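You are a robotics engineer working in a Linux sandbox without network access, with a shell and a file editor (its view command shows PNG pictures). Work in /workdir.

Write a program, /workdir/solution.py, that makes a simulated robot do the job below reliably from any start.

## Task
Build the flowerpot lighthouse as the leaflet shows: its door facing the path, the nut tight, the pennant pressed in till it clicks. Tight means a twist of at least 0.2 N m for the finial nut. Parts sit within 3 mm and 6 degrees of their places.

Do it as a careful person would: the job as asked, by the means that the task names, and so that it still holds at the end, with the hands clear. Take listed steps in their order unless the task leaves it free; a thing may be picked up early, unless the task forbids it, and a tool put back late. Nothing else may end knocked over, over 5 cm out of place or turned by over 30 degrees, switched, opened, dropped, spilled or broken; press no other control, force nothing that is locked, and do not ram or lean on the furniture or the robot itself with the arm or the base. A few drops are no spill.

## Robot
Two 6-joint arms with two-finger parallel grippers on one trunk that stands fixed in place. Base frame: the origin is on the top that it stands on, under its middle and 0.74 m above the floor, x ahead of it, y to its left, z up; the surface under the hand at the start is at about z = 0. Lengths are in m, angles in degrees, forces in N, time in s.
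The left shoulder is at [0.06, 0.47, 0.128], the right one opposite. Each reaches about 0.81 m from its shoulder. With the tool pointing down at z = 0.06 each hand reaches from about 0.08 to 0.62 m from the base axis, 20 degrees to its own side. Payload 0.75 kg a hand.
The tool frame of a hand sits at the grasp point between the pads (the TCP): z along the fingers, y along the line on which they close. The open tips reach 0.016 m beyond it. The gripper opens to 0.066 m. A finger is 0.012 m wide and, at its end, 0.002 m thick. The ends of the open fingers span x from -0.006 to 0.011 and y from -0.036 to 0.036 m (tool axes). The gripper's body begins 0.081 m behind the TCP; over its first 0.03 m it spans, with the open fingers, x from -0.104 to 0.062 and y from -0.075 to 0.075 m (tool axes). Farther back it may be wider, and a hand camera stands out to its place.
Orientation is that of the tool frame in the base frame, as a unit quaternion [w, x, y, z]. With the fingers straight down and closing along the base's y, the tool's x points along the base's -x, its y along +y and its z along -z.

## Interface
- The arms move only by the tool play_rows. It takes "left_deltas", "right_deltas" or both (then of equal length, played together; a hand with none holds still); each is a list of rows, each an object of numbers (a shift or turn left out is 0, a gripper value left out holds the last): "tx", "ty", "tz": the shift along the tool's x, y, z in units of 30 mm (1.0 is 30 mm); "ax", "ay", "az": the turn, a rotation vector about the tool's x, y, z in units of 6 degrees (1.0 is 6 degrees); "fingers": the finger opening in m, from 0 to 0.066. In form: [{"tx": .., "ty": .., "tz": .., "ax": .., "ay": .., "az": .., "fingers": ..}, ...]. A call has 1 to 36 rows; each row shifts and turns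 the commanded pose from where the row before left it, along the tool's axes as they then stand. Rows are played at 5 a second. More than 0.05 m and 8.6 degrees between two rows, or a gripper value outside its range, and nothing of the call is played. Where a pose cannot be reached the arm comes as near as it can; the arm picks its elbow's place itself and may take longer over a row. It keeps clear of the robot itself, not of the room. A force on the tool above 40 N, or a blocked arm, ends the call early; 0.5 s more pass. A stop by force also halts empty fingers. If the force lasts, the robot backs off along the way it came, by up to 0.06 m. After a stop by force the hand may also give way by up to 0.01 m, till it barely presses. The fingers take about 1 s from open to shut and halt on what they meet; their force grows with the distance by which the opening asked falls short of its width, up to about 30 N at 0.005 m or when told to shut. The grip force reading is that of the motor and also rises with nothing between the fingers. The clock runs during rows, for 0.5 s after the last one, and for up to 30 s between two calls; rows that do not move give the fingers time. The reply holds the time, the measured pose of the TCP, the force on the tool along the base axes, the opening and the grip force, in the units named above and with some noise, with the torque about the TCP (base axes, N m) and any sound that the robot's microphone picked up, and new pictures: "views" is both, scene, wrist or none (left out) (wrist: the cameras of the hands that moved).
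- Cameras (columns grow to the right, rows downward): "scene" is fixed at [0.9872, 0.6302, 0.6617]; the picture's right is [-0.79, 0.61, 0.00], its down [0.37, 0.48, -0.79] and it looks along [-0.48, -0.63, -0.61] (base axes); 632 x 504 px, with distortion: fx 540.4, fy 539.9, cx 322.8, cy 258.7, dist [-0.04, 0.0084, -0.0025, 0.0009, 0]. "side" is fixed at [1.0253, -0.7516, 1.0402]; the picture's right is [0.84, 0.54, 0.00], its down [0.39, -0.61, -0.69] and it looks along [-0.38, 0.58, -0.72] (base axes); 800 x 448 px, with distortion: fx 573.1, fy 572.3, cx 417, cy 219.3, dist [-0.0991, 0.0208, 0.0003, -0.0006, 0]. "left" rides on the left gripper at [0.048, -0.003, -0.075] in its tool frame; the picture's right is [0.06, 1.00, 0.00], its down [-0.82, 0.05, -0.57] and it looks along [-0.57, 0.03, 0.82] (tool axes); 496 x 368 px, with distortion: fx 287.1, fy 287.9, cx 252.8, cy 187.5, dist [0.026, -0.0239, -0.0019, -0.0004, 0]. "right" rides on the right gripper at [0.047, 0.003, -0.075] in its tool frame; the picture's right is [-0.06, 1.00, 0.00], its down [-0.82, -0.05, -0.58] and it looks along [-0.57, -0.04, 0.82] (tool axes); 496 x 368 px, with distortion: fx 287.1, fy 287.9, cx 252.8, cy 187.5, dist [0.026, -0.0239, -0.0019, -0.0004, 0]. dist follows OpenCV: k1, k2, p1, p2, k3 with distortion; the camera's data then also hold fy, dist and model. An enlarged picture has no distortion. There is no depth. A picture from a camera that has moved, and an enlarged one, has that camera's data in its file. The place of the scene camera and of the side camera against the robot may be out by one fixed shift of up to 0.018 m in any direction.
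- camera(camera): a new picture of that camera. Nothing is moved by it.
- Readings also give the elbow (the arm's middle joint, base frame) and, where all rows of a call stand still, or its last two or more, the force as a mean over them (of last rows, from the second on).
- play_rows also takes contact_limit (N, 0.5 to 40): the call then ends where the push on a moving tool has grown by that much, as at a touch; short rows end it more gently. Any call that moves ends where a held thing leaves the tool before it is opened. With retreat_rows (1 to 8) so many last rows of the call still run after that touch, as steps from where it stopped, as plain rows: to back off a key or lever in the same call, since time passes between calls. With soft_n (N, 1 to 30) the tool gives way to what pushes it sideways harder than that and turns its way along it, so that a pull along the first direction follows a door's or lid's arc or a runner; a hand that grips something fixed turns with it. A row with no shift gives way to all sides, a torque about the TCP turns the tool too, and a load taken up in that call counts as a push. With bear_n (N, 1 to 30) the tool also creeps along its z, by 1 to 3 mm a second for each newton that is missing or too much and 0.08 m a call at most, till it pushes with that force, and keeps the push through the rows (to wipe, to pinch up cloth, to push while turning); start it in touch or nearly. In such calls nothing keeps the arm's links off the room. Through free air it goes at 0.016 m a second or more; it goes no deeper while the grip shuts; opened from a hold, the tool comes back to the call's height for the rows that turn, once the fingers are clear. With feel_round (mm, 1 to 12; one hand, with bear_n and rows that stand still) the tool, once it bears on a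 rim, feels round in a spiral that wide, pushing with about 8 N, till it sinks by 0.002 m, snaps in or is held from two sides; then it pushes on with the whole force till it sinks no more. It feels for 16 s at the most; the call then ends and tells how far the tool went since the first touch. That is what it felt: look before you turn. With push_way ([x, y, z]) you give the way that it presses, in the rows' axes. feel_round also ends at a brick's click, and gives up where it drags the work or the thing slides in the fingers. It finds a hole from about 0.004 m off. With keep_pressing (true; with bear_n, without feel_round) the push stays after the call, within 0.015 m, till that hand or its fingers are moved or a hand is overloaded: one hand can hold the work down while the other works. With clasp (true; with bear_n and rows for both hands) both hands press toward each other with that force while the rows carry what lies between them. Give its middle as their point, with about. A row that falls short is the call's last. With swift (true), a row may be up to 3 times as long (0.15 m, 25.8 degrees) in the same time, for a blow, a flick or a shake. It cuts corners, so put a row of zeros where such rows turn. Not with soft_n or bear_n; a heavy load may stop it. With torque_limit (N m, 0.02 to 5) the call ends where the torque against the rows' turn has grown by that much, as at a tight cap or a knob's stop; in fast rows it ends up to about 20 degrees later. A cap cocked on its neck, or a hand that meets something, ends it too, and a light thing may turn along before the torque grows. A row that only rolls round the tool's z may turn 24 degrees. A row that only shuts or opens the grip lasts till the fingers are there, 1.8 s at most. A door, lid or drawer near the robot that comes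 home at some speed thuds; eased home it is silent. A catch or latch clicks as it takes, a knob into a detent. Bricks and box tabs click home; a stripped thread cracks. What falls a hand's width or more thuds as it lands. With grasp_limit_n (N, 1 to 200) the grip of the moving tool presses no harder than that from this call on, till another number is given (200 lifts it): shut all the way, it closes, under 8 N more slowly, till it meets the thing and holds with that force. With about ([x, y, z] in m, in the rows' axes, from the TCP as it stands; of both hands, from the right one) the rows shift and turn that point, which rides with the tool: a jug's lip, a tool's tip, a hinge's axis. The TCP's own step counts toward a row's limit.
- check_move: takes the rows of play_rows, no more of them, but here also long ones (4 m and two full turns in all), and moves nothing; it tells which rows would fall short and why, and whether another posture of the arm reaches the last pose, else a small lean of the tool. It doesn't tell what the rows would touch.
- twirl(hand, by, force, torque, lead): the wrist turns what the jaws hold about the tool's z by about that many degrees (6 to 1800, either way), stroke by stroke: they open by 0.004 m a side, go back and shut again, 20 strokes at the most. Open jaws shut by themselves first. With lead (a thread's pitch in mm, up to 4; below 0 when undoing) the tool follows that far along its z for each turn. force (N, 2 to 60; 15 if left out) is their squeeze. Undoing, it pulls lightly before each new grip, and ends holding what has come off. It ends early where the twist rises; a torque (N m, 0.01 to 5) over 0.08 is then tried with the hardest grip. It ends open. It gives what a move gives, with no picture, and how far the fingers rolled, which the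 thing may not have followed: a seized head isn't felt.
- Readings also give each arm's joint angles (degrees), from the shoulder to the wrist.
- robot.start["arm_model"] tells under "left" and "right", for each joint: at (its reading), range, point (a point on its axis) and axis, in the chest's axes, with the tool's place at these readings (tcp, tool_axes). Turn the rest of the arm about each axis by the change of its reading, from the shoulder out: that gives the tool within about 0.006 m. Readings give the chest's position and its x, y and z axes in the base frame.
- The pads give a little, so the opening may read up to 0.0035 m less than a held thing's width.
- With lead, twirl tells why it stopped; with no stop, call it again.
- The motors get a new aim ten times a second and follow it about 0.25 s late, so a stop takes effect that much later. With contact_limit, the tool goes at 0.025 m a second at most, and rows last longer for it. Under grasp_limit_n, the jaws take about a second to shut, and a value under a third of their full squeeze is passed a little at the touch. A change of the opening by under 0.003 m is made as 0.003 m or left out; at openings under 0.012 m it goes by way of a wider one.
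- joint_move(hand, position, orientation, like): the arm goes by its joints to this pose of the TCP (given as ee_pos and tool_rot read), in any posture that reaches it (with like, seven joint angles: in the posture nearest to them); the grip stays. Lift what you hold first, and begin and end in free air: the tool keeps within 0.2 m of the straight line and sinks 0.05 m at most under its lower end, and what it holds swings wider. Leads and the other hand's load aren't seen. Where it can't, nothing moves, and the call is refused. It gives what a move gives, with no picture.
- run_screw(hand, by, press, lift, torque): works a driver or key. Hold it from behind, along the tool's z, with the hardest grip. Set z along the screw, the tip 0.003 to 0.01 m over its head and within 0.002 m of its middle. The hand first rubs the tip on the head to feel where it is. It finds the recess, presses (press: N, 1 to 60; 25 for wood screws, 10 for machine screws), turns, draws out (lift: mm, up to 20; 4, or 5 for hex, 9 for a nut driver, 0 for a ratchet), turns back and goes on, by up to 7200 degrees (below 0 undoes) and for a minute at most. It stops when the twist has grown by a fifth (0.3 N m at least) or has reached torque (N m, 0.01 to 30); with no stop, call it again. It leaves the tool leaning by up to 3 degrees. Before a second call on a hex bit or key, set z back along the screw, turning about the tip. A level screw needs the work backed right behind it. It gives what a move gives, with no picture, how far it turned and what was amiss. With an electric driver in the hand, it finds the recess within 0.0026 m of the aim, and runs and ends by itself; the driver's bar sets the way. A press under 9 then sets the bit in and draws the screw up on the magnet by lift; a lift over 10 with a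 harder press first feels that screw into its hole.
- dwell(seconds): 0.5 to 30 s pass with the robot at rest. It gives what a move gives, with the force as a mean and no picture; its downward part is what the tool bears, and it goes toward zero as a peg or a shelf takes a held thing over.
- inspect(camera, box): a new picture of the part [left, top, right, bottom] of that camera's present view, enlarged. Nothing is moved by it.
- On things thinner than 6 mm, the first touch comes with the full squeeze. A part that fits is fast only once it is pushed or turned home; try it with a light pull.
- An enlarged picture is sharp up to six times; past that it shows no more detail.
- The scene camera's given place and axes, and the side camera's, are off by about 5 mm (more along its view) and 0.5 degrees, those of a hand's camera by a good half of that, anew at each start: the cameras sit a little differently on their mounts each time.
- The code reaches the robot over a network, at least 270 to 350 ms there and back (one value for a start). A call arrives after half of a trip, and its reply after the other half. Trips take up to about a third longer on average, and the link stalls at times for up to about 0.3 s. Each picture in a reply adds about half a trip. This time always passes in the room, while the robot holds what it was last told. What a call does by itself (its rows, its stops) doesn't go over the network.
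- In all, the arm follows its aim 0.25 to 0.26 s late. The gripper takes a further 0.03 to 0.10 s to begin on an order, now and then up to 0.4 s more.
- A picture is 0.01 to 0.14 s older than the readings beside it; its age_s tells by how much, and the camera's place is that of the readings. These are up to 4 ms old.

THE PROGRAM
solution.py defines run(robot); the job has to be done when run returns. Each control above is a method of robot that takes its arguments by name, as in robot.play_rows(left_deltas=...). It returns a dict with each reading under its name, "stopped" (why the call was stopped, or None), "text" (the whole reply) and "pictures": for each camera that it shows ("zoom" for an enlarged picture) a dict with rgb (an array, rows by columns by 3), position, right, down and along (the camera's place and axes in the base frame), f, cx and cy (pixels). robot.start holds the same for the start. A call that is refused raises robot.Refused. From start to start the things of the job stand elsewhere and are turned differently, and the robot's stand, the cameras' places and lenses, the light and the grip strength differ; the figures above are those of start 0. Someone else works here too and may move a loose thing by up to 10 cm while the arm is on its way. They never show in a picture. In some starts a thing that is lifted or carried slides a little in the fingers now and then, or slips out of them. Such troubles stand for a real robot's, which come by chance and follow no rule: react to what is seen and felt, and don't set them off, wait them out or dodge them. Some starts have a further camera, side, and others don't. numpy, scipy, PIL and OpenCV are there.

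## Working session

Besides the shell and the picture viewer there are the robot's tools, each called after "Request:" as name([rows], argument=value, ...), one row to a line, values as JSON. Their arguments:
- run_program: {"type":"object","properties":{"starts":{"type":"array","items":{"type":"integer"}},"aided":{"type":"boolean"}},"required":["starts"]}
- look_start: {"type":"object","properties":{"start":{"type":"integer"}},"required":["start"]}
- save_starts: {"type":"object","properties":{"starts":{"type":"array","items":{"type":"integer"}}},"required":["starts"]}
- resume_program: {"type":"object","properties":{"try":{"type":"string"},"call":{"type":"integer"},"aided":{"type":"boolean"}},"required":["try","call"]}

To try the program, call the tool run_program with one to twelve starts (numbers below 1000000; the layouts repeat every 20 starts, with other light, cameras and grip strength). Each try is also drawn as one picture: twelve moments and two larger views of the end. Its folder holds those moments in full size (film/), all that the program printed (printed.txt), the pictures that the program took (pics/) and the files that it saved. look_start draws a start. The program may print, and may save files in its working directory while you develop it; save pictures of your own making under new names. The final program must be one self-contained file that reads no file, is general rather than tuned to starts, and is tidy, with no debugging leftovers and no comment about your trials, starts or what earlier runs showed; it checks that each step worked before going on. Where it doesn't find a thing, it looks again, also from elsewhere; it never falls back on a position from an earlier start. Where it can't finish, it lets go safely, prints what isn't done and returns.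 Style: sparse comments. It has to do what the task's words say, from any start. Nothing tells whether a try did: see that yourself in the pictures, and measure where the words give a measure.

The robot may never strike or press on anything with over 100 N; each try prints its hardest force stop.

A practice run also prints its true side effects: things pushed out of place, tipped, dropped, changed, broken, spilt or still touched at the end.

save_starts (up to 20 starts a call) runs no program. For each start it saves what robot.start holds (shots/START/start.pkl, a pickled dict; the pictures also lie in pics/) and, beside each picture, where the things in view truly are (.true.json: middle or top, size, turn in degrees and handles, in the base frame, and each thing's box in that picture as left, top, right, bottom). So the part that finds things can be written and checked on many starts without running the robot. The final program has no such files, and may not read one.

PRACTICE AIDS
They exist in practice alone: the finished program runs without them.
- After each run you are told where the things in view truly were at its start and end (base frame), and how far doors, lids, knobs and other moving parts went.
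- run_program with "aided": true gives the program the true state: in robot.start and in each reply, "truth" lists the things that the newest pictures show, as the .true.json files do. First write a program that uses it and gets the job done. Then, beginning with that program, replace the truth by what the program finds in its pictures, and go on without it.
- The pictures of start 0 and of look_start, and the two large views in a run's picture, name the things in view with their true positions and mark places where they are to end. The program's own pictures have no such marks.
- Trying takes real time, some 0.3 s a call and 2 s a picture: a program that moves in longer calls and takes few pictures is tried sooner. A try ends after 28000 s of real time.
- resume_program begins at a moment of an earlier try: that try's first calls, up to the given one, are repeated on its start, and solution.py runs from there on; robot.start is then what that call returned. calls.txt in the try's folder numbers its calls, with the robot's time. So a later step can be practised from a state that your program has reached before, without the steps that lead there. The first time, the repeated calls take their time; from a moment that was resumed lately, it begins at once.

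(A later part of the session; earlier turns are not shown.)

```bash
cd /workdir; cat src/a_geom.py src/b_shapes.py
```

```text
"""Builds the flowerpot lighthouse with two leaning hands, guided by shape models fitted to the pictures."""
import collections
import functools
import itertools

import cv2
import numpy as np
from scipy.linalg import block_diag
from scipy.spatial import ConvexHull
from scipy.spatial.transform import Rotation

cv2.setNumThreads(1)
MM, DEG = 1e-3, np.pi / 180
UP = np.array([0.0, 0.0, 1.0])
RNG = np.random.default_rng(0)
norm, inv = np.linalg.norm, np.linalg.inv


class Trouble(Exception):
    """A step did not work out."""


# ---------------------------------------------------------------- poses

def plane_turn(angle, i, j):
    R = np.zeros(np.shape(angle) + (3, 3))
    R[..., i, i] = R[..., j, j] = np.cos(angle)
    R[..., j, i] = np.sin(angle)
    R[..., i, j], R[..., 3 - i - j, 3 - i - j] = -R[..., j, i], 1
    return R


def ry(angle):
    return plane_turn(angle, 2, 0)


def rz(angle):
    return plane_turn(angle, 0, 1)


def pose(R=np.eye(3), p=(0, 0, 0)):
    M = np.zeros(np.shape(R)[:-2] + (4, 4))
    M[..., :3, :3], M[..., :3, 3], M[..., 3, 3] = R, p, 1
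    return M


def rot(v):
    return cv2.Rodrigues(np.asarray(v, float))[0]


def rotvec(R):
    return Rotation.from_matrix(R).as_rotvec()


def unit(v):
    return v / (norm(v, axis=-1, keepdims=True) + 1e-12)


def wrap(a):
    return (a + np.pi) % (2 * np.pi) - np.pi


def carry(M, points):
    return points @ M[:3, :3].T + M[:3, 3]


def shifted(M, d):
    return pose(M[..., :3, :3], M[..., :3, 3] + d)


def nudged(M, d):
    """M shifted by d[:3] and turned about its own origin by d[3:], both in base axes."""
    return pose(rot(d[3:]) @ M[:3, :3], M[:3, 3] + d[:3])


def gap(A, B):
    """The nudge that takes A to B."""
    return np.r_[B[:3, 3] - A[:3, 3], rotvec(B[:3, :3] @ A[:3, :3].T)]


def turned_about(M, R, point):
    return pose(R @ M[:3, :3], point + R @ (M[:3, 3] - point))


def swing(a, b):
    """The shortest rotation that takes direction a to direction b."""
    axis = np.cross(a, b)
    if norm(axis) < 1e-9 and a @ b < 0:
        axis = np.cross(a, [0.6, 0.8, 0.01]) * 1e-6
    return rot(unit(axis) * np.arctan2(norm(axis), a @ b))


def tilt_of(M):
    return np.arccos(np.clip(M[2, 2], -1, 1))


def yaw_of(M):
    R = swing(M[:3, 2], UP) @ M[:3, :3]
    return np.arctan2(R[1, 0], R[0, 0])


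def grid(xs, ys, step, z=0):
    return np.array([(x, y, z) for x in np.arange(*xs, step) for y in np.arange(*ys, step)])


def spread(shift, turn):
    """Standard deviations of a nudge, from mm and degrees."""
    return np.r_[np.ones(3) * shift * MM, np.ones(3) * turn * DEG]


# ---------------------------------------------------------------- shapes

class Lathe:
    """A solid of revolution; rows of (radius, height, paint up to the next row) in mm run anticlockwise."""
    CELL, RIM = 0.25 * MM, 3 * MM

    def __init__(self, rows, at=(0, 0, 0)):
        self.rz = np.array([r[:2] for r in rows], float) * MM
        self.paint = [r[2] for r in rows]
        self.at = np.array(at, float) * MM
        self.step = np.roll(self.rz, -1, 0) - self.rz
        self.normal = unit(self.step[:, ::-1] * [1, -1])
        self.real = self.rz[:, 0] + np.roll(self.rz[:, 0], -1) > 0
        bend = np.sum(self.normal * np.roll(self.normal, 1, 0), 1)
        self.crease = (bend < np.cos(38 * DEG)) | (np.array(self.paint) != np.roll(self.paint, 1))
        self.low = np.array([0, self.rz[:, 1].min() - self.RIM])
        self.field = None
        r = self.rz[:, 0].max()
        self.box = self.at + [[-r, -r, self.rz[:, 1].min()], [r, r, self.rz[:, 1].max()]]

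    def distance(self, points):
        if self.field is None:
            size = np.ceil((self.rz.max(0) + self.RIM - self.low) / self.CELL).astype(int) + 1
            grid = self.low + np.stack(np.indices(size), -1) * self.CELL
            near, inside = np.full(size, 1.0), np.zeros(size, bool)
            for a, d in zip(self.rz[self.real], self.step[self.real]):
                t = np.clip((grid - a) @ d / (d @ d), 0, 1)
                near = np.minimum(near, norm(grid - a - t[..., None] * d, axis=-1))
                if d[1]:
                    t = (grid[..., 1] + 1e-7 - a[1]) / d[1]
                    inside ^= (t >= 0) & (t < 1) & (a[0] + t * d[0] > grid[..., 0])
            self.field = np.where(inside, -near, near).astype(np.float32)
        p = points - self.at
        i = np.hypot(p[..., 0], p[..., 1]) / self.CELL
        j = (p[..., 2] - self.low[1]) / self.CELL
        ic, jc = np.minimum(i, self.field.shape[0] - 1), np.clip(j, 0, self.field.shape[1] - 1)
        return self.field[(ic + 0.5).astype(int), (jc + 0.5).astype(int)] + np.hypot(i - ic, j - jc) * self.CELL

    def outline(self, eye, pitch):
        eye = eye - self.at
        reach, side = np.hypot(eye[0], eye[1]) + 1e-9, np.arctan2(eye[1], eye[0])
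        points, tangents = [], []
        for k, (r, z) in enumerate(self.rz):
            if r > 0:
                n = int(np.clip(2 * np.pi * r / pitch, 10, 120))
                a = (np.arange(n) + 0.37 * k) * 2 * np.pi / n
                f0, f1 = (m[0] * (reach * np.cos(a - side) - r) + m[1] * (eye[2] - z) > 0
                          for m in self.normal[[k - 1, k]])
                a = a[(f0 | f1) if self.crease[k] else (f0 != f1)]
                points.append(np.c_[r * np.cos(a), r * np.sin(a), 0 * a + z])
                tangents.append(np.c_[-np.sin(a), np.cos(a), 0 * a])
            (nr, nz), (dr, dz) = self.normal[k], self.step[k]
            if self.real[k] and nr > 0.05 and abs(c := (nr * r - nz * (eye[2] - z)) / (nr * reach)) < 1:
                n = int(np.hypot(dr, dz) / pitch + 0.6)
                t = (np.arange(n) + 0.5) / max(n, 1)
                for a in (side - np.arccos(c), side + np.arccos(c)):
                    points.append(np.c_[(r + t * dr) * np.cos(a), (r + t * dr) * np.sin(a), z + t * dz])
                    tangents.append(np.tile(unit(np.array([dr * np.cos(a), dr * np.sin(a), dz])), (n, 1)))
        return np.vstack(points) + self.at, np.vstack(tangents)

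    def skin(self, pitch):
        for k in np.flatnonzero(self.real):
            n = int(norm(self.step[k]) / pitch + 1)
            for r, z in self.rz[k] + np.outer((np.arange(n) + 0.5) / n, self.step[k]):
                m = int(2 * np.pi * r / pitch + 3)
                a = (np.arange(m) + z / pitch * 0.4) * 2 * np.pi / m
                out = np.c_[np.cos(a), np.sin(a), 0 * a]
                yield self.at + out * r + UP * z, out * self.normal[k, 0] + UP * self.normal[k, 1], self.paint[k]


class Block:
    """A convex solid, from its corners in mm."""

    def __init__(self, corners, paint):
        self.corners, self.paint = np.array(corners, float) * MM, paint
        hull = ConvexHull(self.corners)
        self.faces = [(self.corners[s], e[:3]) for s, e in zip(hull.simplices, hull.equations)]
        self.planes = np.unique(hull.equations.round(7), axis=0)
        edges = [(np.delete(s, k), hull.equations[[i, j], :3]) for i, s in enumerate(hull.simplices)
                 for k, j in enumerate(hull.neighbors[i]) if i < j]
        self.edges = [(self.corners[ends], n) for ends, n in edges if n[0] @ n[1] < 0.999]
        self.box = np.array([self.corners.min(0), self.corners.max(0)])

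    def distance(self, points):
        return (points @ self.planes[:, :3].T + self.planes[:, 3]).max(-1)

    def outline(self, eye, pitch):
        points, tangents = [np.zeros((0, 3))], [np.zeros((0, 3))]
        for (a, b), normals in self.edges:
            front = normals @ (eye - a) > 0
            if front.sum() == 1 or front.all() and normals[0] @ normals[1] < 0.85:
                n = int(norm(b - a) / pitch + 0.4)
                points.append(a + np.outer((np.arange(n) + 0.5) / max(n, 1), b - a))
                tangents.append(np.tile(unit(b - a), (n, 1)))
        return np.vstack(points), np.vstack(tangents)

    def skin(self, pitch):
        for (a, b, c), normal in self.faces:
            n = int(norm(np.cross(b - a, c - a)) / 2 / pitch ** 2 + 1)
            u = (0.5 + np.outer(np.arange(n) + 1, [0.7549, 0.5698])) % 1
            u[u.sum(1) > 1] = 1 - u[u.sum(1) > 1]
            yield a + u @ [b - a, c - a], np.tile(normal, (n, 1)), self.paint


class Mark:
    """A painted line on a surface, from its points in mm."""

    def __init__(self, points, normal):
        self.points, self.normal = np.array(points, float) * MM, np.array(normal, float)

    def outline(self, eye, pitch):
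        steps = np.diff(self.points, axis=0)
        run = np.r_[0, np.cumsum(norm(steps, axis=1))]
        at = np.arange(pitch / 2, run[-1], pitch)
        if unit(eye - self.points[0]) @ self.normal < 0.25:
            at = at[:0]
        k = np.searchsorted(run, at) - 1
        return self.points[k] + unit(steps[k]) * (at - run[k])[:, None], unit(steps[k])


class Shape:
    def __init__(self, *solids, marks=(), clear=False):
        self.solids, self.marks, self.clear = solids, tuple(marks), clear
        boxes = np.array([s.box for s in solids])
        self.box = np.array([boxes[:, 0].min(0), boxes[:, 1].max(0)])
        self.middle, self.size = self.box.mean(0), norm(self.box[1] - self.box[0]) / 2
        self.skins = {}

    def distance(self, points):
        return np.min([s.distance(points) for s in self.solids], 0)

    def outline(self, eye, pitch):
        return [np.vstack(x) for x in zip(*(s.outline(eye, pitch) for s in self.solids + self.marks))]

    def skin(self, pitch):
        """Points, normals and paints all over the surface."""
        if pitch not in self.skins:
            rows = [row for s in self.solids for row in s.skin(pitch)]
            points, normals = np.vstack([r[0] for r in rows]), np.vstack([r[1] for r in rows])
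            paints = np.concatenate([[r[2]] * len(r[0]) for r in rows])
            bare = self.distance(points + normals * 0.5 * MM) > 0
            self.skins[pitch] = points[bare], normals[bare], paints[bare]
        return self.skins[pitch]

    def hides(self, points, eye, depth=0.3 * MM):
        hidden = np.zeros(len(points), bool)
        ray = unit(eye - points) + 1e-12
        for solid in () if self.clear else self.solids:
            ends = (solid.box[:, None] + np.array([depth, -depth])[:, None, None] - points) / ray
            near = np.maximum(ends.min(0).max(1), 0.5 * MM if depth > 0 else 2.5 * MM)
            far = np.minimum(ends.max(0).min(1), norm(eye - points, axis=1))
            k = np.flatnonzero((far > near) & ~hidden)
            if len(k):
                t = near[k, None] + (far - near)[k, None] * np.linspace(0.02, 1, 40) ** 1.2
                hidden[k] = (solid.distance(points[k, None] + t[..., None] * ray[k, None]) < -depth).any(1)
        return hidden


def brick(xs, ys, zs, paint="black"):
    return Block(list(itertools.product(xs, ys, zs)), paint)


def oval(x, y, z, a, b):
    t = np.linspace(0, 2 * np.pi, 25)
    return Mark(np.c_[x + a * np.cos(t), y + b * np.sin(t), z + 0 * t], UP)


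def turned(paint, *rows, at=(0, 0, 0)):
    return Lathe([(*row, paint)[:3] for row in rows], at)


def pot(height, rim, top, paint, rim_paint, marks=()):
    band = top + 4 * (rim - 1.8 - top) / (height - 9.6)
    return Shape(turned("clay", (rim - 5, 0), (rim, 0, rim_paint), (rim, 9.6, rim_paint), (rim - 1.8, 9.6, paint),
                        (band, height - 4), (top, height), (4.6, height), (4.6, height - 4), (top - 3, height - 4)),
                 marks=marks)


def on_large_pot(x, z):
    return x, -np.sqrt((38.6 - (z - 9.6) * 0.227) ** 2 - x * x), z


def window(y):
    return Mark([(-6, y, 12), (6, y, 12), (6, y, 22), (-6, y, 22), (-6, y, 12)], (0, np.sign(y), 0))


DOOR = Mark([on_large_pot(x, z) for x, z in ((-9.4, 11), (-9.4, 35), (-8, 38.7), (-4.4, 40.2), (4.4, 40.2),
                                             (8, 38.7), (9.4, 35), (9.4, 11))], (0, -1, 0.2))
FITTINGS = np.array([(0, 0, 22), (-69.5, -18.5, 22), (71, 1, 22), (71, -25, 22)]) * MM
PLATE_RIM = np.array([(x, y, z) for x in range(-100, 101, 10) for y in range(-72, 73, 9) for z in (4, 20)
                      if abs(x) == 100 or abs(y) == 72]) * MM
SHAPES = {
    "base": Shape(brick((-100, 100), (-72, 72), (0, 22), "green"),
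                  turned("steel", (0, 22), (3.9, 22), (3.9, 229.2), (3.1, 230), (0, 230)),
                  *[turned("cream", (0, 0), (3, 0), (3, 8.2), (2, 9.2), (0, 9.2), at=(71, y, 22)) for y in (1, -25)],
                  marks=[oval(-69.5, -18.5, 22, 5.4, 5.4), oval(-1, -46.4, 22, 10, 3.9),
                         oval(1.2, -55.7, 22, 10, 3.9), oval(-1, -65.1, 22, 10, 3.9)]),
    "large": pot(62, 40, 26.4, "white", "black", [DOOR]),
    "medium": pot(54, 35, 22.9, "red", "red"),
    "small": pot(46, 30, 19.3, "white", "white"),
    "spacer": Shape(turned("cream", (6.1, 0), (9.5, 0), (9.5, 38), (6.1, 38), (4.6, 36.5), (4.6, 1.5))),
    "saucer": Shape(turned("black", (4.6, 0), (29, 0), (29, 13.5), (25.1, 13.5), (25.1, 4.5), (4.6, 4.5))),
    "bead": Shape(turned("yellow", (6.1, 0), (9, 0), (11.4, 5), (11.4, 17), (9, 22), (6.1, 22), (4.6, 20.5),
                         (4.6, 1.5))),
    "tube": Shape(turned("brass", (16, 0), (19.2, 0), (19.2, 3, "glass"), (19.2, 29), (19.2, 32), (16, 32, "glass")),
                  clear=True),
    "roof": Shape(turned("red", (4.6, 0), (15, 0), (15, 3), (25, 3), (25, 11), (4.6, 17.2))),
    "tree": Shape(turned("pine", (0, 0, "cream"), (3.9, 0, "cream"), (3.9, 10, "brown"), (4.8, 10, "brown"),
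                         (4.8, 17), (9.7, 17), (13, 20), (13, 30), (9.1, 38.7), (10.5, 39), (1, 62), (0, 62))),
    "nut": Shape(turned("brass", (4.5, 0), (12.9, 0), (12.9, 11), (8, 11), (8, 26), (5.4, 26), (4.2, 24.8),
                        (4.2, 1))),
    "pennant": Shape(turned("brass", (0, 0), (2.9, 0), (3.9, 1), (3.9, 11), (6.5, 11), (6.5, 22), (2.7, 25),
                            (2.7, 48), (0, 48)),
                     Block([(x, y, z) for x, z in ((2.7, 31), (2.7, 47), (29, 39)) for y in (-0.6, 0.6)], "blue")),
    "hut": Shape(brick((-16, 16), (-24.5, 24.5), (0, 26), "birch"),
                 Block([(x, y, z) for x, z in ((-16, 26), (16, 26), (0, 39)) for y in (-24.7, 24.7)], "blue")),
    "board": Shape(brick((-120, 120), (-140, 140), (0, 8), "wood")),
    "leaflet": Shape(*[Block([(x, y, z) for x in (-half, half) for y, z in side], "white") for half, side in (
        (209, ((-95, 0), (-90, 0), (55, 265))), (209, ((-90, 0), (96, 0), (96, 1))),
        (150, ((-60, 0), (50, 0), (10, 150))))]),
    "rack": Shape(brick((-62, 62), (-12, 12), (0, 15), "brown"), marks=[oval(x, 0, 15, 5, 5) for x in (-45.5, 45.5)]),
}


def finger(side):
    blade = ((-1.4, 0, 16), (-1.4, 1, 16), (8.2, 0, 16), (8.2, 1, 16), (-26.7, 7.2, -56), (-26.7, 26.5, -56),
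             (-20.7, 24.3, -39), (19, 6.4, -36.2), (19, 24.3, -36.2), (19, 7.2, -60), (19, 26.5, -60))
    lobe = [(x, y, z) for x, z in ((19, -36), (27, -43), (30.5, -50), (27, -58), (10, -60)) for y in (7.2, 26.5)]
    foot = list(itertools.product((-18, 18), (7.2, 24.5), (-79, -60)))
    return Shape(*[Block(np.array(corners) * (1, side, 1), "black") for corners in (blade, lobe, foot)])


def prism(outline, half_width):
    return Block([(x, y, z) for x, z in outline for y in (-half_width, half_width)], "black")


FINGERS = {side: finger(side) for side in (-1, 1)}
FINGER_TIP = np.array([[-1.4, 0, 16], [8.2, 0, 16]]) * MM
PALM = Shape(brick((-18, 18), (-76, 76), (-103, -79)), brick((-31, 27), (-22, 22), (-140, -90)),
             prism(((-102, -102), (-112, -127), (-76, -146), (-64, -122)), 22),
             prism(((-76, -146), (-64, -118), (-31, -112), (-31, -142)), 18),
             prism(((40, -81), (50, -71), (64, -80), (55, -95), (27, -90)), 12),
             brick((-27, 27), (-30, 30), (-225, -140)))
LINKS = {1: Shape(brick((-22, 22), (-32, 32), (-25, 270)), brick((-22, 85), (-32, 32), (270, 325))),
         2: Shape(brick((-24, 24), (-32, 32), (0, 200))), 3: Shape(brick((-24, 24), (-30, 30), (0, 110)))}
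```

```bash
cd /workdir; cat src/c_vision.py
```

```text
# ---------------------------------------------------------------- fitting shapes to pictures

PAINTS = {  # log brightness, red against blue, green against both; then their spreads
    "table": (5.1, -0.24, 0.02, 0.28, 0.16, 0.04), "wood": (5.1, 0.39, 0.11, 0.26, 0.11, 0.045),
    "green": (4.7, 0.19, 0.65, 0.3, 0.11, 0.08), "pine": (4.05, 0, 0.68, 0.3, 0.18, 0.17),
    "clay": (5.05, 0.62, -0.15, 0.25, 0.14, 0.07), "white": (5.1, 0.07, 0.02, 0.35, 0.11, 0.04),
    "red": (4.45, 1.02, -1, 0.38, 0.24, 0.25), "cream": (5.05, 0.3, 0.12, 0.38, 0.17, 0.045),
    "black": (4.0, 0.06, 0, 0.5, 0.16, 0.05), "yellow": (4.55, 1.4, 0.8, 0.41, 0.5, 0.35),
    "birch": (4.8, 0.29, 0.01, 0.36, 0.18, 0.05), "blue": (4.65, -0.82, -0.14, 0.28, 0.25, 0.07),
    "brass": (4.75, 0.8, 0.35, 0.48, 0.36, 0.16), "brown": (4.65, 0.53, 0.01, 0.35, 0.14, 0.05),
}
LAYER = {paint: 8 + k for k, paint in enumerate(PAINTS)}


@functools.cache
def likeness():
    """For every colour, at six bits a channel, how likely each paint is."""
    r, g, b = np.log(np.indices((64, 64, 64), np.float32).reshape(3, -1) * 4 + 11.5)
    tone = np.c_[(r + g + b) / 3, r - b, 2 * g - r - b]
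    odds = np.array([(1 + np.sum(((tone - p[:3]) / p[3:]) ** 2, 1) / 8) ** -5.5 / np.prod(p[3:]) ** 0.5
                     for p in PAINTS.values()])
    return (255 * np.sqrt(odds / (odds.max(0) + 0.02))).astype(np.uint8)


class Frame:
    """The pose of a camera, of a hand or, with a shape, of a thing; it rides along with its parent."""

    def __init__(self, at, shape=None, name="", parent=None):
        self.shape, self.name, self.parent = shape, name, parent
        self.pose = at

    @property
    def pose(self):
        return self.parent.pose @ self.local if self.parent else self.local

    @pose.setter
    def pose(self, at):
        self.local = inv(self.parent.pose) @ at if self.parent else np.array(at)

    @property
    def middle(self):
        return carry(self.pose, self.shape.middle) if self.shape else self.pose[:3, 3]

    def ride(self, parent):
        at, self.parent = self.pose, parent
        self.pose = at

    def lineage(self):
        return [self] + (self.parent.lineage() if self.parent else [])

    def distance(self, points):
        at = self.pose
        return self.shape.distance((points - at[:3, 3]) @ at[:3, :3])


def covariance(sigma, axes=np.eye(3), lever=np.zeros(3)):
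    """The covariance of a frame's nudge, from standard deviations along some axes at a point away from its origin."""
    T = np.block([[axes, np.cross(lever, axes.T).T], [np.zeros((3, 3)), axes]]) * sigma
    return T @ T.T


def camera_pose(picture):
    axes = np.c_[picture["right"], picture["down"], picture["along"]]
    return pose(Rotation.from_matrix(axes).as_matrix(), picture["position"])


class View:
    """An undistorted picture, its camera's frame and the things that are known to stand in the way."""

    def __init__(self, picture, camera, screens=()):
        self.camera, self.screens = camera, list(screens)
        self.f = np.array([picture["f"], picture.get("fy", picture["f"])])
        self.c = np.array([picture["cx"], picture["cy"]])
        self.rgb = np.ascontiguousarray(picture["rgb"])
        if picture.get("dist") is not None:
            K = np.array([[self.f[0], 0, self.c[0]], [0, self.f[1], self.c[1]], [0, 0, 1]])
            self.rgb = cv2.undistort(self.rgb, K, np.array(picture["dist"], float))
        self.size = np.array(self.rgb.shape[1::-1])
        self.cache = {}

    def frozen(self):
        """This view, no longer tied to the arms."""
        self.screens = [Frame(screen.pose, screen.shape) for screen in self.screens]
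        self.camera = Frame(self.camera.pose) if self.camera.parent else self.camera
        return self

    @property
    def eye(self):
        return self.camera.pose[:3, 3]

    def local(self, points):
        return (points - self.eye) @ self.camera.pose[:3, :3]

    def project(self, points):
        p = self.local(points)
        return p[..., :2] / np.maximum(p[..., 2:], 1e-3) * self.f + self.c

    def ray(self, pixel):
        return unit(self.camera.pose[:3, :3] @ np.r_[(pixel - self.c) / self.f, 1])

    def on_level(self, pixel, z):
        ray = self.ray(pixel)
        return self.eye + ray * (z - self.eye[2]) / ray[2]

    def shows(self, points, margin=3):
        u = self.project(points)
        return ((u > margin) & (u < self.size - 1 - margin)).all(-1) & (self.local(points)[..., 2] > 0.02)

    def pixel(self, point):
        """The width of a pixel at that point."""
        return max(self.local(point)[2], 0.04) / self.f[0]

    def tone(self):
        """Log brightness and two colour differences, so that an edge counts alike in light and shade."""
        if "tone" not in self.cache:
            rgb = cv2.GaussianBlur(self.rgb.astype(np.float32), (0, 0), 0.8)
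            mix = np.array([[0.3, 0.45, 0.25], [0.8, -0.8, 0], [0.35, 0.35, -0.7]], np.float32)
            self.cache["tone"] = cv2.transform(np.log(rgb + 0.25 * rgb.mean() + 5), mix)
        return self.cache["tone"]

    def layers(self, level):
        """Edge strength in eight directions and the likeness to each paint, shrunk by 2 ** level."""
        if level not in self.cache:
            if level == 0:
                gx, gy = (cv2.Sobel(self.tone(), cv2.CV_32F, *d, scale=1 / 8) for d in ((1, 0), (0, 1)))
                xx, xy, yy = (cv2.transform(a * b, np.ones((1, 3))) for a, b in ((gx, gx), (gx, gy), (gy, gy)))
                power = xx + yy + 1e-9
                strength = 255 * power / (power + self.faint() ** 2)
                c2, s2 = (xx - yy) / power, 2 * xy / power
                maps = [(strength * np.maximum(c2 * float(np.cos(a)) + s2 * float(np.sin(a)), 0)).astype(np.uint8)
                        for a in np.arange(8) * np.pi / 4]
                colour = (cv2.GaussianBlur(self.rgb, (0, 0), 0.8) >> 2) @ np.array([4096, 64, 1], np.int32)
                maps += [table[colour] for table in likeness()]
            else:
                maps = [cv2.pyrDown(cv2.dilate(m, np.ones((3, 3))) if k < 8 else m)
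                        for k, m in enumerate(self.layers(level - 1))]
            self.cache[level] = np.array(maps)
        return self.cache[level]

    def read(self, level, layer, x, y):
        maps = self.layers(level)
        x, y = ((u / 2 ** level + 0.5).astype(np.int32).clip(0, n - 1) for u, n in zip((x, y), maps.shape[:0:-1]))
        return maps[layer, y, x] / np.float32(255)

    def nearby(self, level, layer, points, radius):
        """The most that a layer shows round each point."""
        width = 2 * int(radius / self.pixel(points.mean(0)) / 2 ** level + 0.5) + 1
        most = cv2.dilate(self.layers(level)[layer], np.ones((width, width)))
        x, y = (self.project(points) / 2 ** level + 0.5).astype(int).clip(0, np.array(most.shape[::-1]) - 1).T
        return most[y, x] / 255

    def faint(self):
        """The step in tone per pixel that just stands out from the grain."""
        if "faint" not in self.cache:
            grain = np.median(norm(np.diff(self.tone()[::4], axis=1), axis=2))
            self.cache["faint"] = float(0.012 + 2.5 * grain)
        return self.cache["faint"]

    def unhidden(self, points, things, own=None):
        keep = self.shows(points)
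        for thing in list(things) + self.screens:
            k = np.flatnonzero(keep)
            ray, to = unit(points[k] - self.eye), thing.middle - self.eye
            k = k[to @ to - (ray @ to) ** 2 < thing.shape.size ** 2]
            if len(k):
                back = inv(thing.pose)
                depth = 0.3 * MM if thing is own else -0.2 * MM
                keep[k] = ~thing.shape.hides(carry(back, points[k]), carry(back, self.eye), depth)
        return keep

    def outline(self, thing, others=(), count=260):
        """Points on the visible edges of a thing, and the edges' normals in the picture."""
        if not self.shows(thing.middle, -thing.shape.size / self.pixel(thing.middle)):
            return np.zeros((0, 3)), np.zeros((0, 2))
        pitch = max(3 * self.pixel(thing.middle), thing.shape.size * 16 / count)
        points, tangents = thing.shape.outline(carry(inv(thing.pose), self.eye), pitch)
        points, tangents = carry(thing.pose, points), tangents @ thing.pose[:3, :3].T
        keep = self.unhidden(points, [thing] + [o for o in others if o is not thing], thing)
        keep &= np.abs(np.sum(tangents * unit(points - self.eye), 1)) < 0.97
        points, tangents = points[keep], tangents[keep]
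        along = unit(self.project(points + tangents * 1e-4) - self.project(points))
        return points, along[:, ::-1] * [1, -1]

    def painted(self, thing, others=(), count=60):
        """Points on the visible faces of a thing, and the layers of their paints."""
        points, normals, paints = thing.shape.skin(thing.shape.size / 8)
        points, normals = carry(thing.pose, points), normals @ thing.pose[:3, :3].T
        facing = np.sum(normals * unit(self.eye - points), 1) * np.isin(paints, list(PAINTS))
        k = np.flatnonzero(facing > np.arange(len(points)) * 0.618 % 1 * max(facing.clip(0).sum() / count, 1))
        k = k[self.unhidden(points[k], [thing] + [o for o in others if o is not thing], thing)]
        return points[k], np.array([LAYER[paint] for paint in paints[k]], int)

    def cues(self, thing, others=(), count=120):
        """Points of a thing, and the layers that should be bright where they fall."""
        (edges, normals), (faces, paints) = self.outline(thing, others, count), self.painted(thing, others, count / 3)
        ways = np.round(np.arctan2(normals[:, 1], normals[:, 0]) * 8 / np.pi).astype(int) % 8
        return np.vstack([edges, faces]), np.r_[ways, paints]

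    def find_edges(self, points, normals, reach):
        """For each point the offset in pixels of the likeliest edge along its normal, and how clear that is."""
        steps = np.arange(-np.ceil(reach) - 2, np.ceil(reach) + 3)
        line = self.project(points)[:, None] + normals[:, None] * steps[:, None]
        across = normals[:, None, ::-1] * [1.3, -1.3]
        tone = sum(cv2.remap(self.tone(), (line + k * across).astype(np.float32), None, cv2.INTER_LINEAR,
                             borderMode=cv2.BORDER_REPLICATE) for k in (-1, 0, 1)) / 3
        slope = norm(tone[:, 2:] - tone[:, :-2], axis=2) / 2
        before, mid, after, steps = slope[:, :-2], slope[:, 1:-1], slope[:, 2:], steps[2:-2]
        clear = mid ** 2 / (mid ** 2 + self.faint() ** 2) * ((mid >= before) & (mid > after))
        best = np.arange(len(points)), np.argmax(clear * mid ** 0.25 * np.exp(-(steps / reach) ** 2), 1)
        fine = (after - before)[best] / (2 * (2 * mid - before - after)[best].clip(1e-6))
        return steps[best[1]] + fine.clip(-0.5, 0.5), clear[best]

    def pull(self, points, normals):
        """How fast each point moves along its normal in the picture as it moves in space."""
        p = self.local(points)
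        n = normals * self.f / p[:, 2:]
        return np.c_[n, -np.sum(n * p[:, :2], 1) / p[:, 2]] @ self.camera.pose[:3, :3].T


def sway(frame, thing, view):
    """1 where moving the frame moves the thing in the view, -1 where it moves the camera, else 0."""
    return (frame in thing.lineage()) - (frame in view.camera.lineage())


def fit(things, views, free, others=(), reaches=(6, 4, 3, 2), means=None):
    """Moves the free frames (frame: spread or covariance of its prior) till the things lie on the views' edges."""
    slot = {frame: slice(6 * k, 6 * k + 6) for k, frame in enumerate(free)}
    means = {frame: frame.local for frame in free} | (means or {})
    prior = block_diag(*[inv(s if s.ndim == 2 else covariance(s)) for s in free.values()])
    for reach in reaches:
        rows, offsets, weights = [np.zeros((0, len(prior)))], [[]], [[]]
        for view, thing in itertools.product(views, things):
            signs = {f: sway(f, thing, view) for f in free}
            if not any(signs.values()):
                continue
            points, normals = view.outline(thing, [*things, *others])
            if len(points) < 6:
                continue
            offset, clear = view.find_edges(points, normals, reach)
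            pull, row = view.pull(points, normals), np.zeros((len(points), len(prior)))
            for frame, sign in signs.items():
                if sign:
                    row[:, slot[frame]] = sign * np.c_[pull, np.cross(points - frame.pose[:3, 3], pull)]
            noise = 0.5 + (0.15 * MM / view.pixel(thing.middle)) ** 2
            rows.append(row)
            offsets.append(offset)
            weights.append(clear / noise / (1 + len(points) / 60))
        J, offset, weight = np.vstack(rows), np.concatenate(offsets), np.concatenate(weights)
        home = np.concatenate([gap(f.pose, f.parent.pose @ means[f] if f.parent else means[f]) for f in free])
        step = np.zeros(len(prior))
        for scale in reach * np.array([1, 0.6, 0.4, 0.3]) + 0.3:
            w = weight / (1 + ((offset - J @ step) / scale) ** 2) ** 2
            H = J.T @ (J * w[:, None]) + prior
            step = np.linalg.solve(H, J.T @ (w * offset) + prior @ home)
        for frame in sorted(free, key=lambda f: -len(f.lineage())):
            frame.pose = nudged(frame.pose, step[slot[frame]])
    doubt = inv(H)
    return {frame: doubt[s, s] for frame, s in slot.items()}


def match(thing, views, others=()):
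    """The share of a thing's visible edges that the views bear out, and how many points of them were in view."""
    hits = [np.zeros(0)]
    for view in views:
        points, normals = view.outline(thing, others)
        if len(points):
            offset, clear = view.find_edges(points, normals, 3)
            hits.append(clear * np.exp(-(offset / (1.2 + 0.25 * MM / view.pixel(thing.middle))) ** 2))
    hits = np.concatenate(hits)
    return hits.sum() / (len(hits) + 10), len(hits)


def tint(thing, views, others=()):
    """How well the colours of a thing's visible faces are borne out."""
    seen = [np.array([0.5])]
    for view in views:
        points, layers = view.painted(thing, others)
        seen.append(view.read(0, layers, *view.project(points).T))
    return np.concatenate(seen).mean()


def hunt(frame, things, views, sigma, others=(), tries=600):
    """A coarse random search for the pose of one frame, a thing's or a camera's."""
    centre, sets = frame.middle, []
    for view in views:
        moving = [t for t in things if sway(frame, t, view)]
        found = [view.cues(t, [*things, *others]) for t in moving]
        if sum(len(p) for p, _ in found) > 5:
            points, layers = (np.concatenate(x) for x in zip(*found))
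            k = RNG.permutation(len(points))[:300]
            pull = [view.pull(points[k], np.tile(axis, (len(k), 1))) for axis in np.eye(2)]
            J = np.array([np.c_[g, np.cross(points[k] - centre, g)] for g in pull]) * sway(frame, moving[0], view)
            sets.append((view, view.project(points[k]).T, (J * sigma).astype(np.float32), layers[k]))
    if not sets:
        return
    cloud = RNG.normal(size=(3 * tries, 6)).astype(np.float32)
    cloud[0], width = 0, 0.4
    while True:
        score, blur = -0.004 * np.sum(cloud ** 2, 1), 0
        for view, u, J, layers in sets:
            jitter = width * np.sqrt(np.mean(J ** 2) * 6)
            level, blur = int(np.clip(np.log2(jitter / 1.2), 0, 4)), max(blur, jitter)
            seen = view.read(level, layers, u[0] + cloud @ J[0].T, u[1] + cloud @ J[1].T)
            score += seen.sum(1) / sum(len(s[3]) for s in sets)
        best = cloud[np.argsort(-score)[:tries // 25]]
        if blur < 1.2:
            break
        width *= 0.6
        cloud = np.vstack([best, best[RNG.integers(len(best), size=tries)]
                           + (RNG.normal(size=(tries, 6)) * width).astype(np.float32)])
    step = best[0] * sigma
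    frame.pose = shifted(turned_about(frame.pose, rot(step[3:]), centre), step[:3])


def locate(frame, things, views, sigma, others=(), rounds=2, enough=0.75):
    """Searches for one frame's pose and fits it; keeps the best of some rounds and tells how well that matches."""
    start, best = frame.local, (-1, frame.local)
    for k in range(rounds + 1):
        frame.local = start
        if k:
            hunt(frame, things, views, sigma, others)
        fit(things, views, {frame: sigma * 1.5}, others, means={frame: start})
        scores, counts = np.array([match(t, [v for v in views if sway(frame, t, v)], [*things, *others])
                                   for t in things]).T
        best = max(best, (scores @ counts / (counts.sum() + 1e-9), frame.local), key=lambda b: b[0])
        if best[0] > enough:
            break
    frame.local = best[1]
    return best[0]


# ---------------------------------------------------------------- searching the table

UPS = {  # the directions in a thing that can point up when it is at rest
    "hut": [UP, (1, 0, 0), (0, 1, 0), (-13, 0, -16), (1, 0, 3), (0, 1, 3)],
    "pennant": [UP] + [(-0.2, y, z) for y in (-1, 1) for z in (-0.3, 0, 0.3)],
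} | dict.fromkeys(FIXTURES := ("base", "board", "leaflet", "rack"), [UP])
TWO_ENDED = ("spacer", "bead", "tube")
FLAT = np.array([1, 1, 0.02, 0.01, 0.01, 1])


def resting(name):
    tilts = np.array((0, 20, 90) if name in TWO_ENDED else (0, 20, 75, 105, 180)) * DEG
    for up in UPS.get(name, ry(tilts) @ UP):
        up = unit(np.array(up, float))
        count = 24 if name in UPS else 1 if abs(up[2]) > 0.99 else 8 if up[2] > 0.5 else 16
        yield from rz(np.arange(count) * 2 * np.pi / count) @ swing(up, UP)


def lowest(shape, R):
    """Where a shape's origin is when it rests, so turned, on a floor with its middle over the origin."""
    return -R @ shape.middle * [1, 1, 0] - UP * (shape.skin(shape.size / 8)[0] @ R[2]).min()


def flipped(thing):
    return thing.pose @ turned_about(np.eye(4), ry(np.pi), thing.shape.middle)


def floor_under(points, things):
    z = np.zeros(len(points))
    for thing in things:
        if thing.name in ("board", "rack", "base"):
            low, high = thing.shape.solids[0].box
            local = carry(inv(thing.pose), points)[:, :2]
            z[((local > low[:2]) & (local < high[:2])).all(1)] = thing.pose[2, 3] + high[2]
    return z


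def lay_flat(thing, others):
    """Sets a thing that seems to stand upright squarely on its floor; tells whether it did."""
    floor = floor_under(thing.middle[None], [t for t in others if t is not thing and thing.name != "board"])[0]
    if upright := tilt_of(thing.pose) < 5 * DEG and abs(thing.pose[2, 3] - floor) < 7 * MM:
        thing.pose = pose(rz(yaw_of(thing.pose)), (*thing.pose[:2, 3], floor))
    return upright


def quality(thing, views, others=()):
    edges, count = match(thing, views, others)
    colour = 0.7 if thing.shape.clear else tint(thing, views, others)
    return edges ** 0.6 * colour ** 0.4 * count / (count + 8)


def search(name, views, area, others=(), tries=8):
    """The likeliest poses of a thing that rests somewhere in an area, as (quality, frame), the best first."""
    shape = SHAPES[name]
    step, skin = max(shape.size / 10, 2.5 * MM), shape.skin(shape.size / 8)
    levels = [int(np.clip(np.log2(step / view.pixel(np.array([0.5, 0, 0]))) + 0.3, 0, 5)) for view in views]
    spots = grid(*area, step)
    spots[:, 2] = floor_under(spots, others)
    middles = spots + UP * min(np.ptp(shape.box, axis=0).min() / 2, 0.02)
    solid = [t for t in others if t.name not in ("board", "rack")]
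    seen = np.array([view.unhidden(middles, solid) for view in views])
    keep = seen.any(0)
    if not shape.clear:
        paints = [LAYER[p] for p in PAINTS if np.mean(skin[2] == p) > 0.08]
        near = [[view.nearby(level, paint, middles, radius) for paint in paints]
                for radius in (shape.size / 4, shape.size) for view, level in zip(views, levels)]
        inner, outer = np.reshape(near, (2, len(views), len(paints), -1)) > 0.55
        keep &= (inner.any(1) | ~seen).all(0) & (outer & seen[:, None]).any(0).all(0)
    for thing in solid:
        keep &= thing.distance(middles) > 3 * MM
    cells, hits = (spots[:, :2] // 0.12) @ [100, 1], []
    for cell, R in itertools.product(np.unique(cells[keep]), list(resting(name))):
        k = np.flatnonzero(keep & (cells == cell))
        offset = lowest(shape, R)
        sample, score = Frame(pose(R, spots[k].mean(0) + offset), shape), 0
        for view, level, visible in zip(views, levels, seen):
            points, layers = view.cues(sample, (), 70)
            u = view.project(spots[k] + offset + R @ shape.middle)
            du = view.project(points) - view.project(sample.middle)
            share = view.read(level, layers, u[:, :1] + du[:, 0], u[:, 1:] + du[:, 1]).sum(1) / (len(du) + 3)
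            score = score + np.where(visible[k], share, 0.45)
        hits.append((score.max(), pose(R, spots[k[score.argmax()]] + offset)))
    sigma, found, begun = spread(step / MM * 0.7, 8) * (FLAT if name in FIXTURES else 1), [], []
    for _, at in sorted(hits, key=lambda h: -h[0]):
        thing = Frame(at, shape, name)
        if sum(norm(thing.middle - middle) < shape.size * 0.7 for middle in begun) < tries / 2:
            begun.append(thing.middle)
            hunt(thing, [thing], views, sigma, others, 300)
            fit([thing], views, {thing: sigma}, others)
            if name in TWO_ENDED and thing.pose[2, 2] < 0:
                thing.pose = flipped(thing)
            found.append((quality(thing, views, others), thing))
            if len(found) == tries:
                break
    return sorted(found, key=lambda f: -f[0])
```

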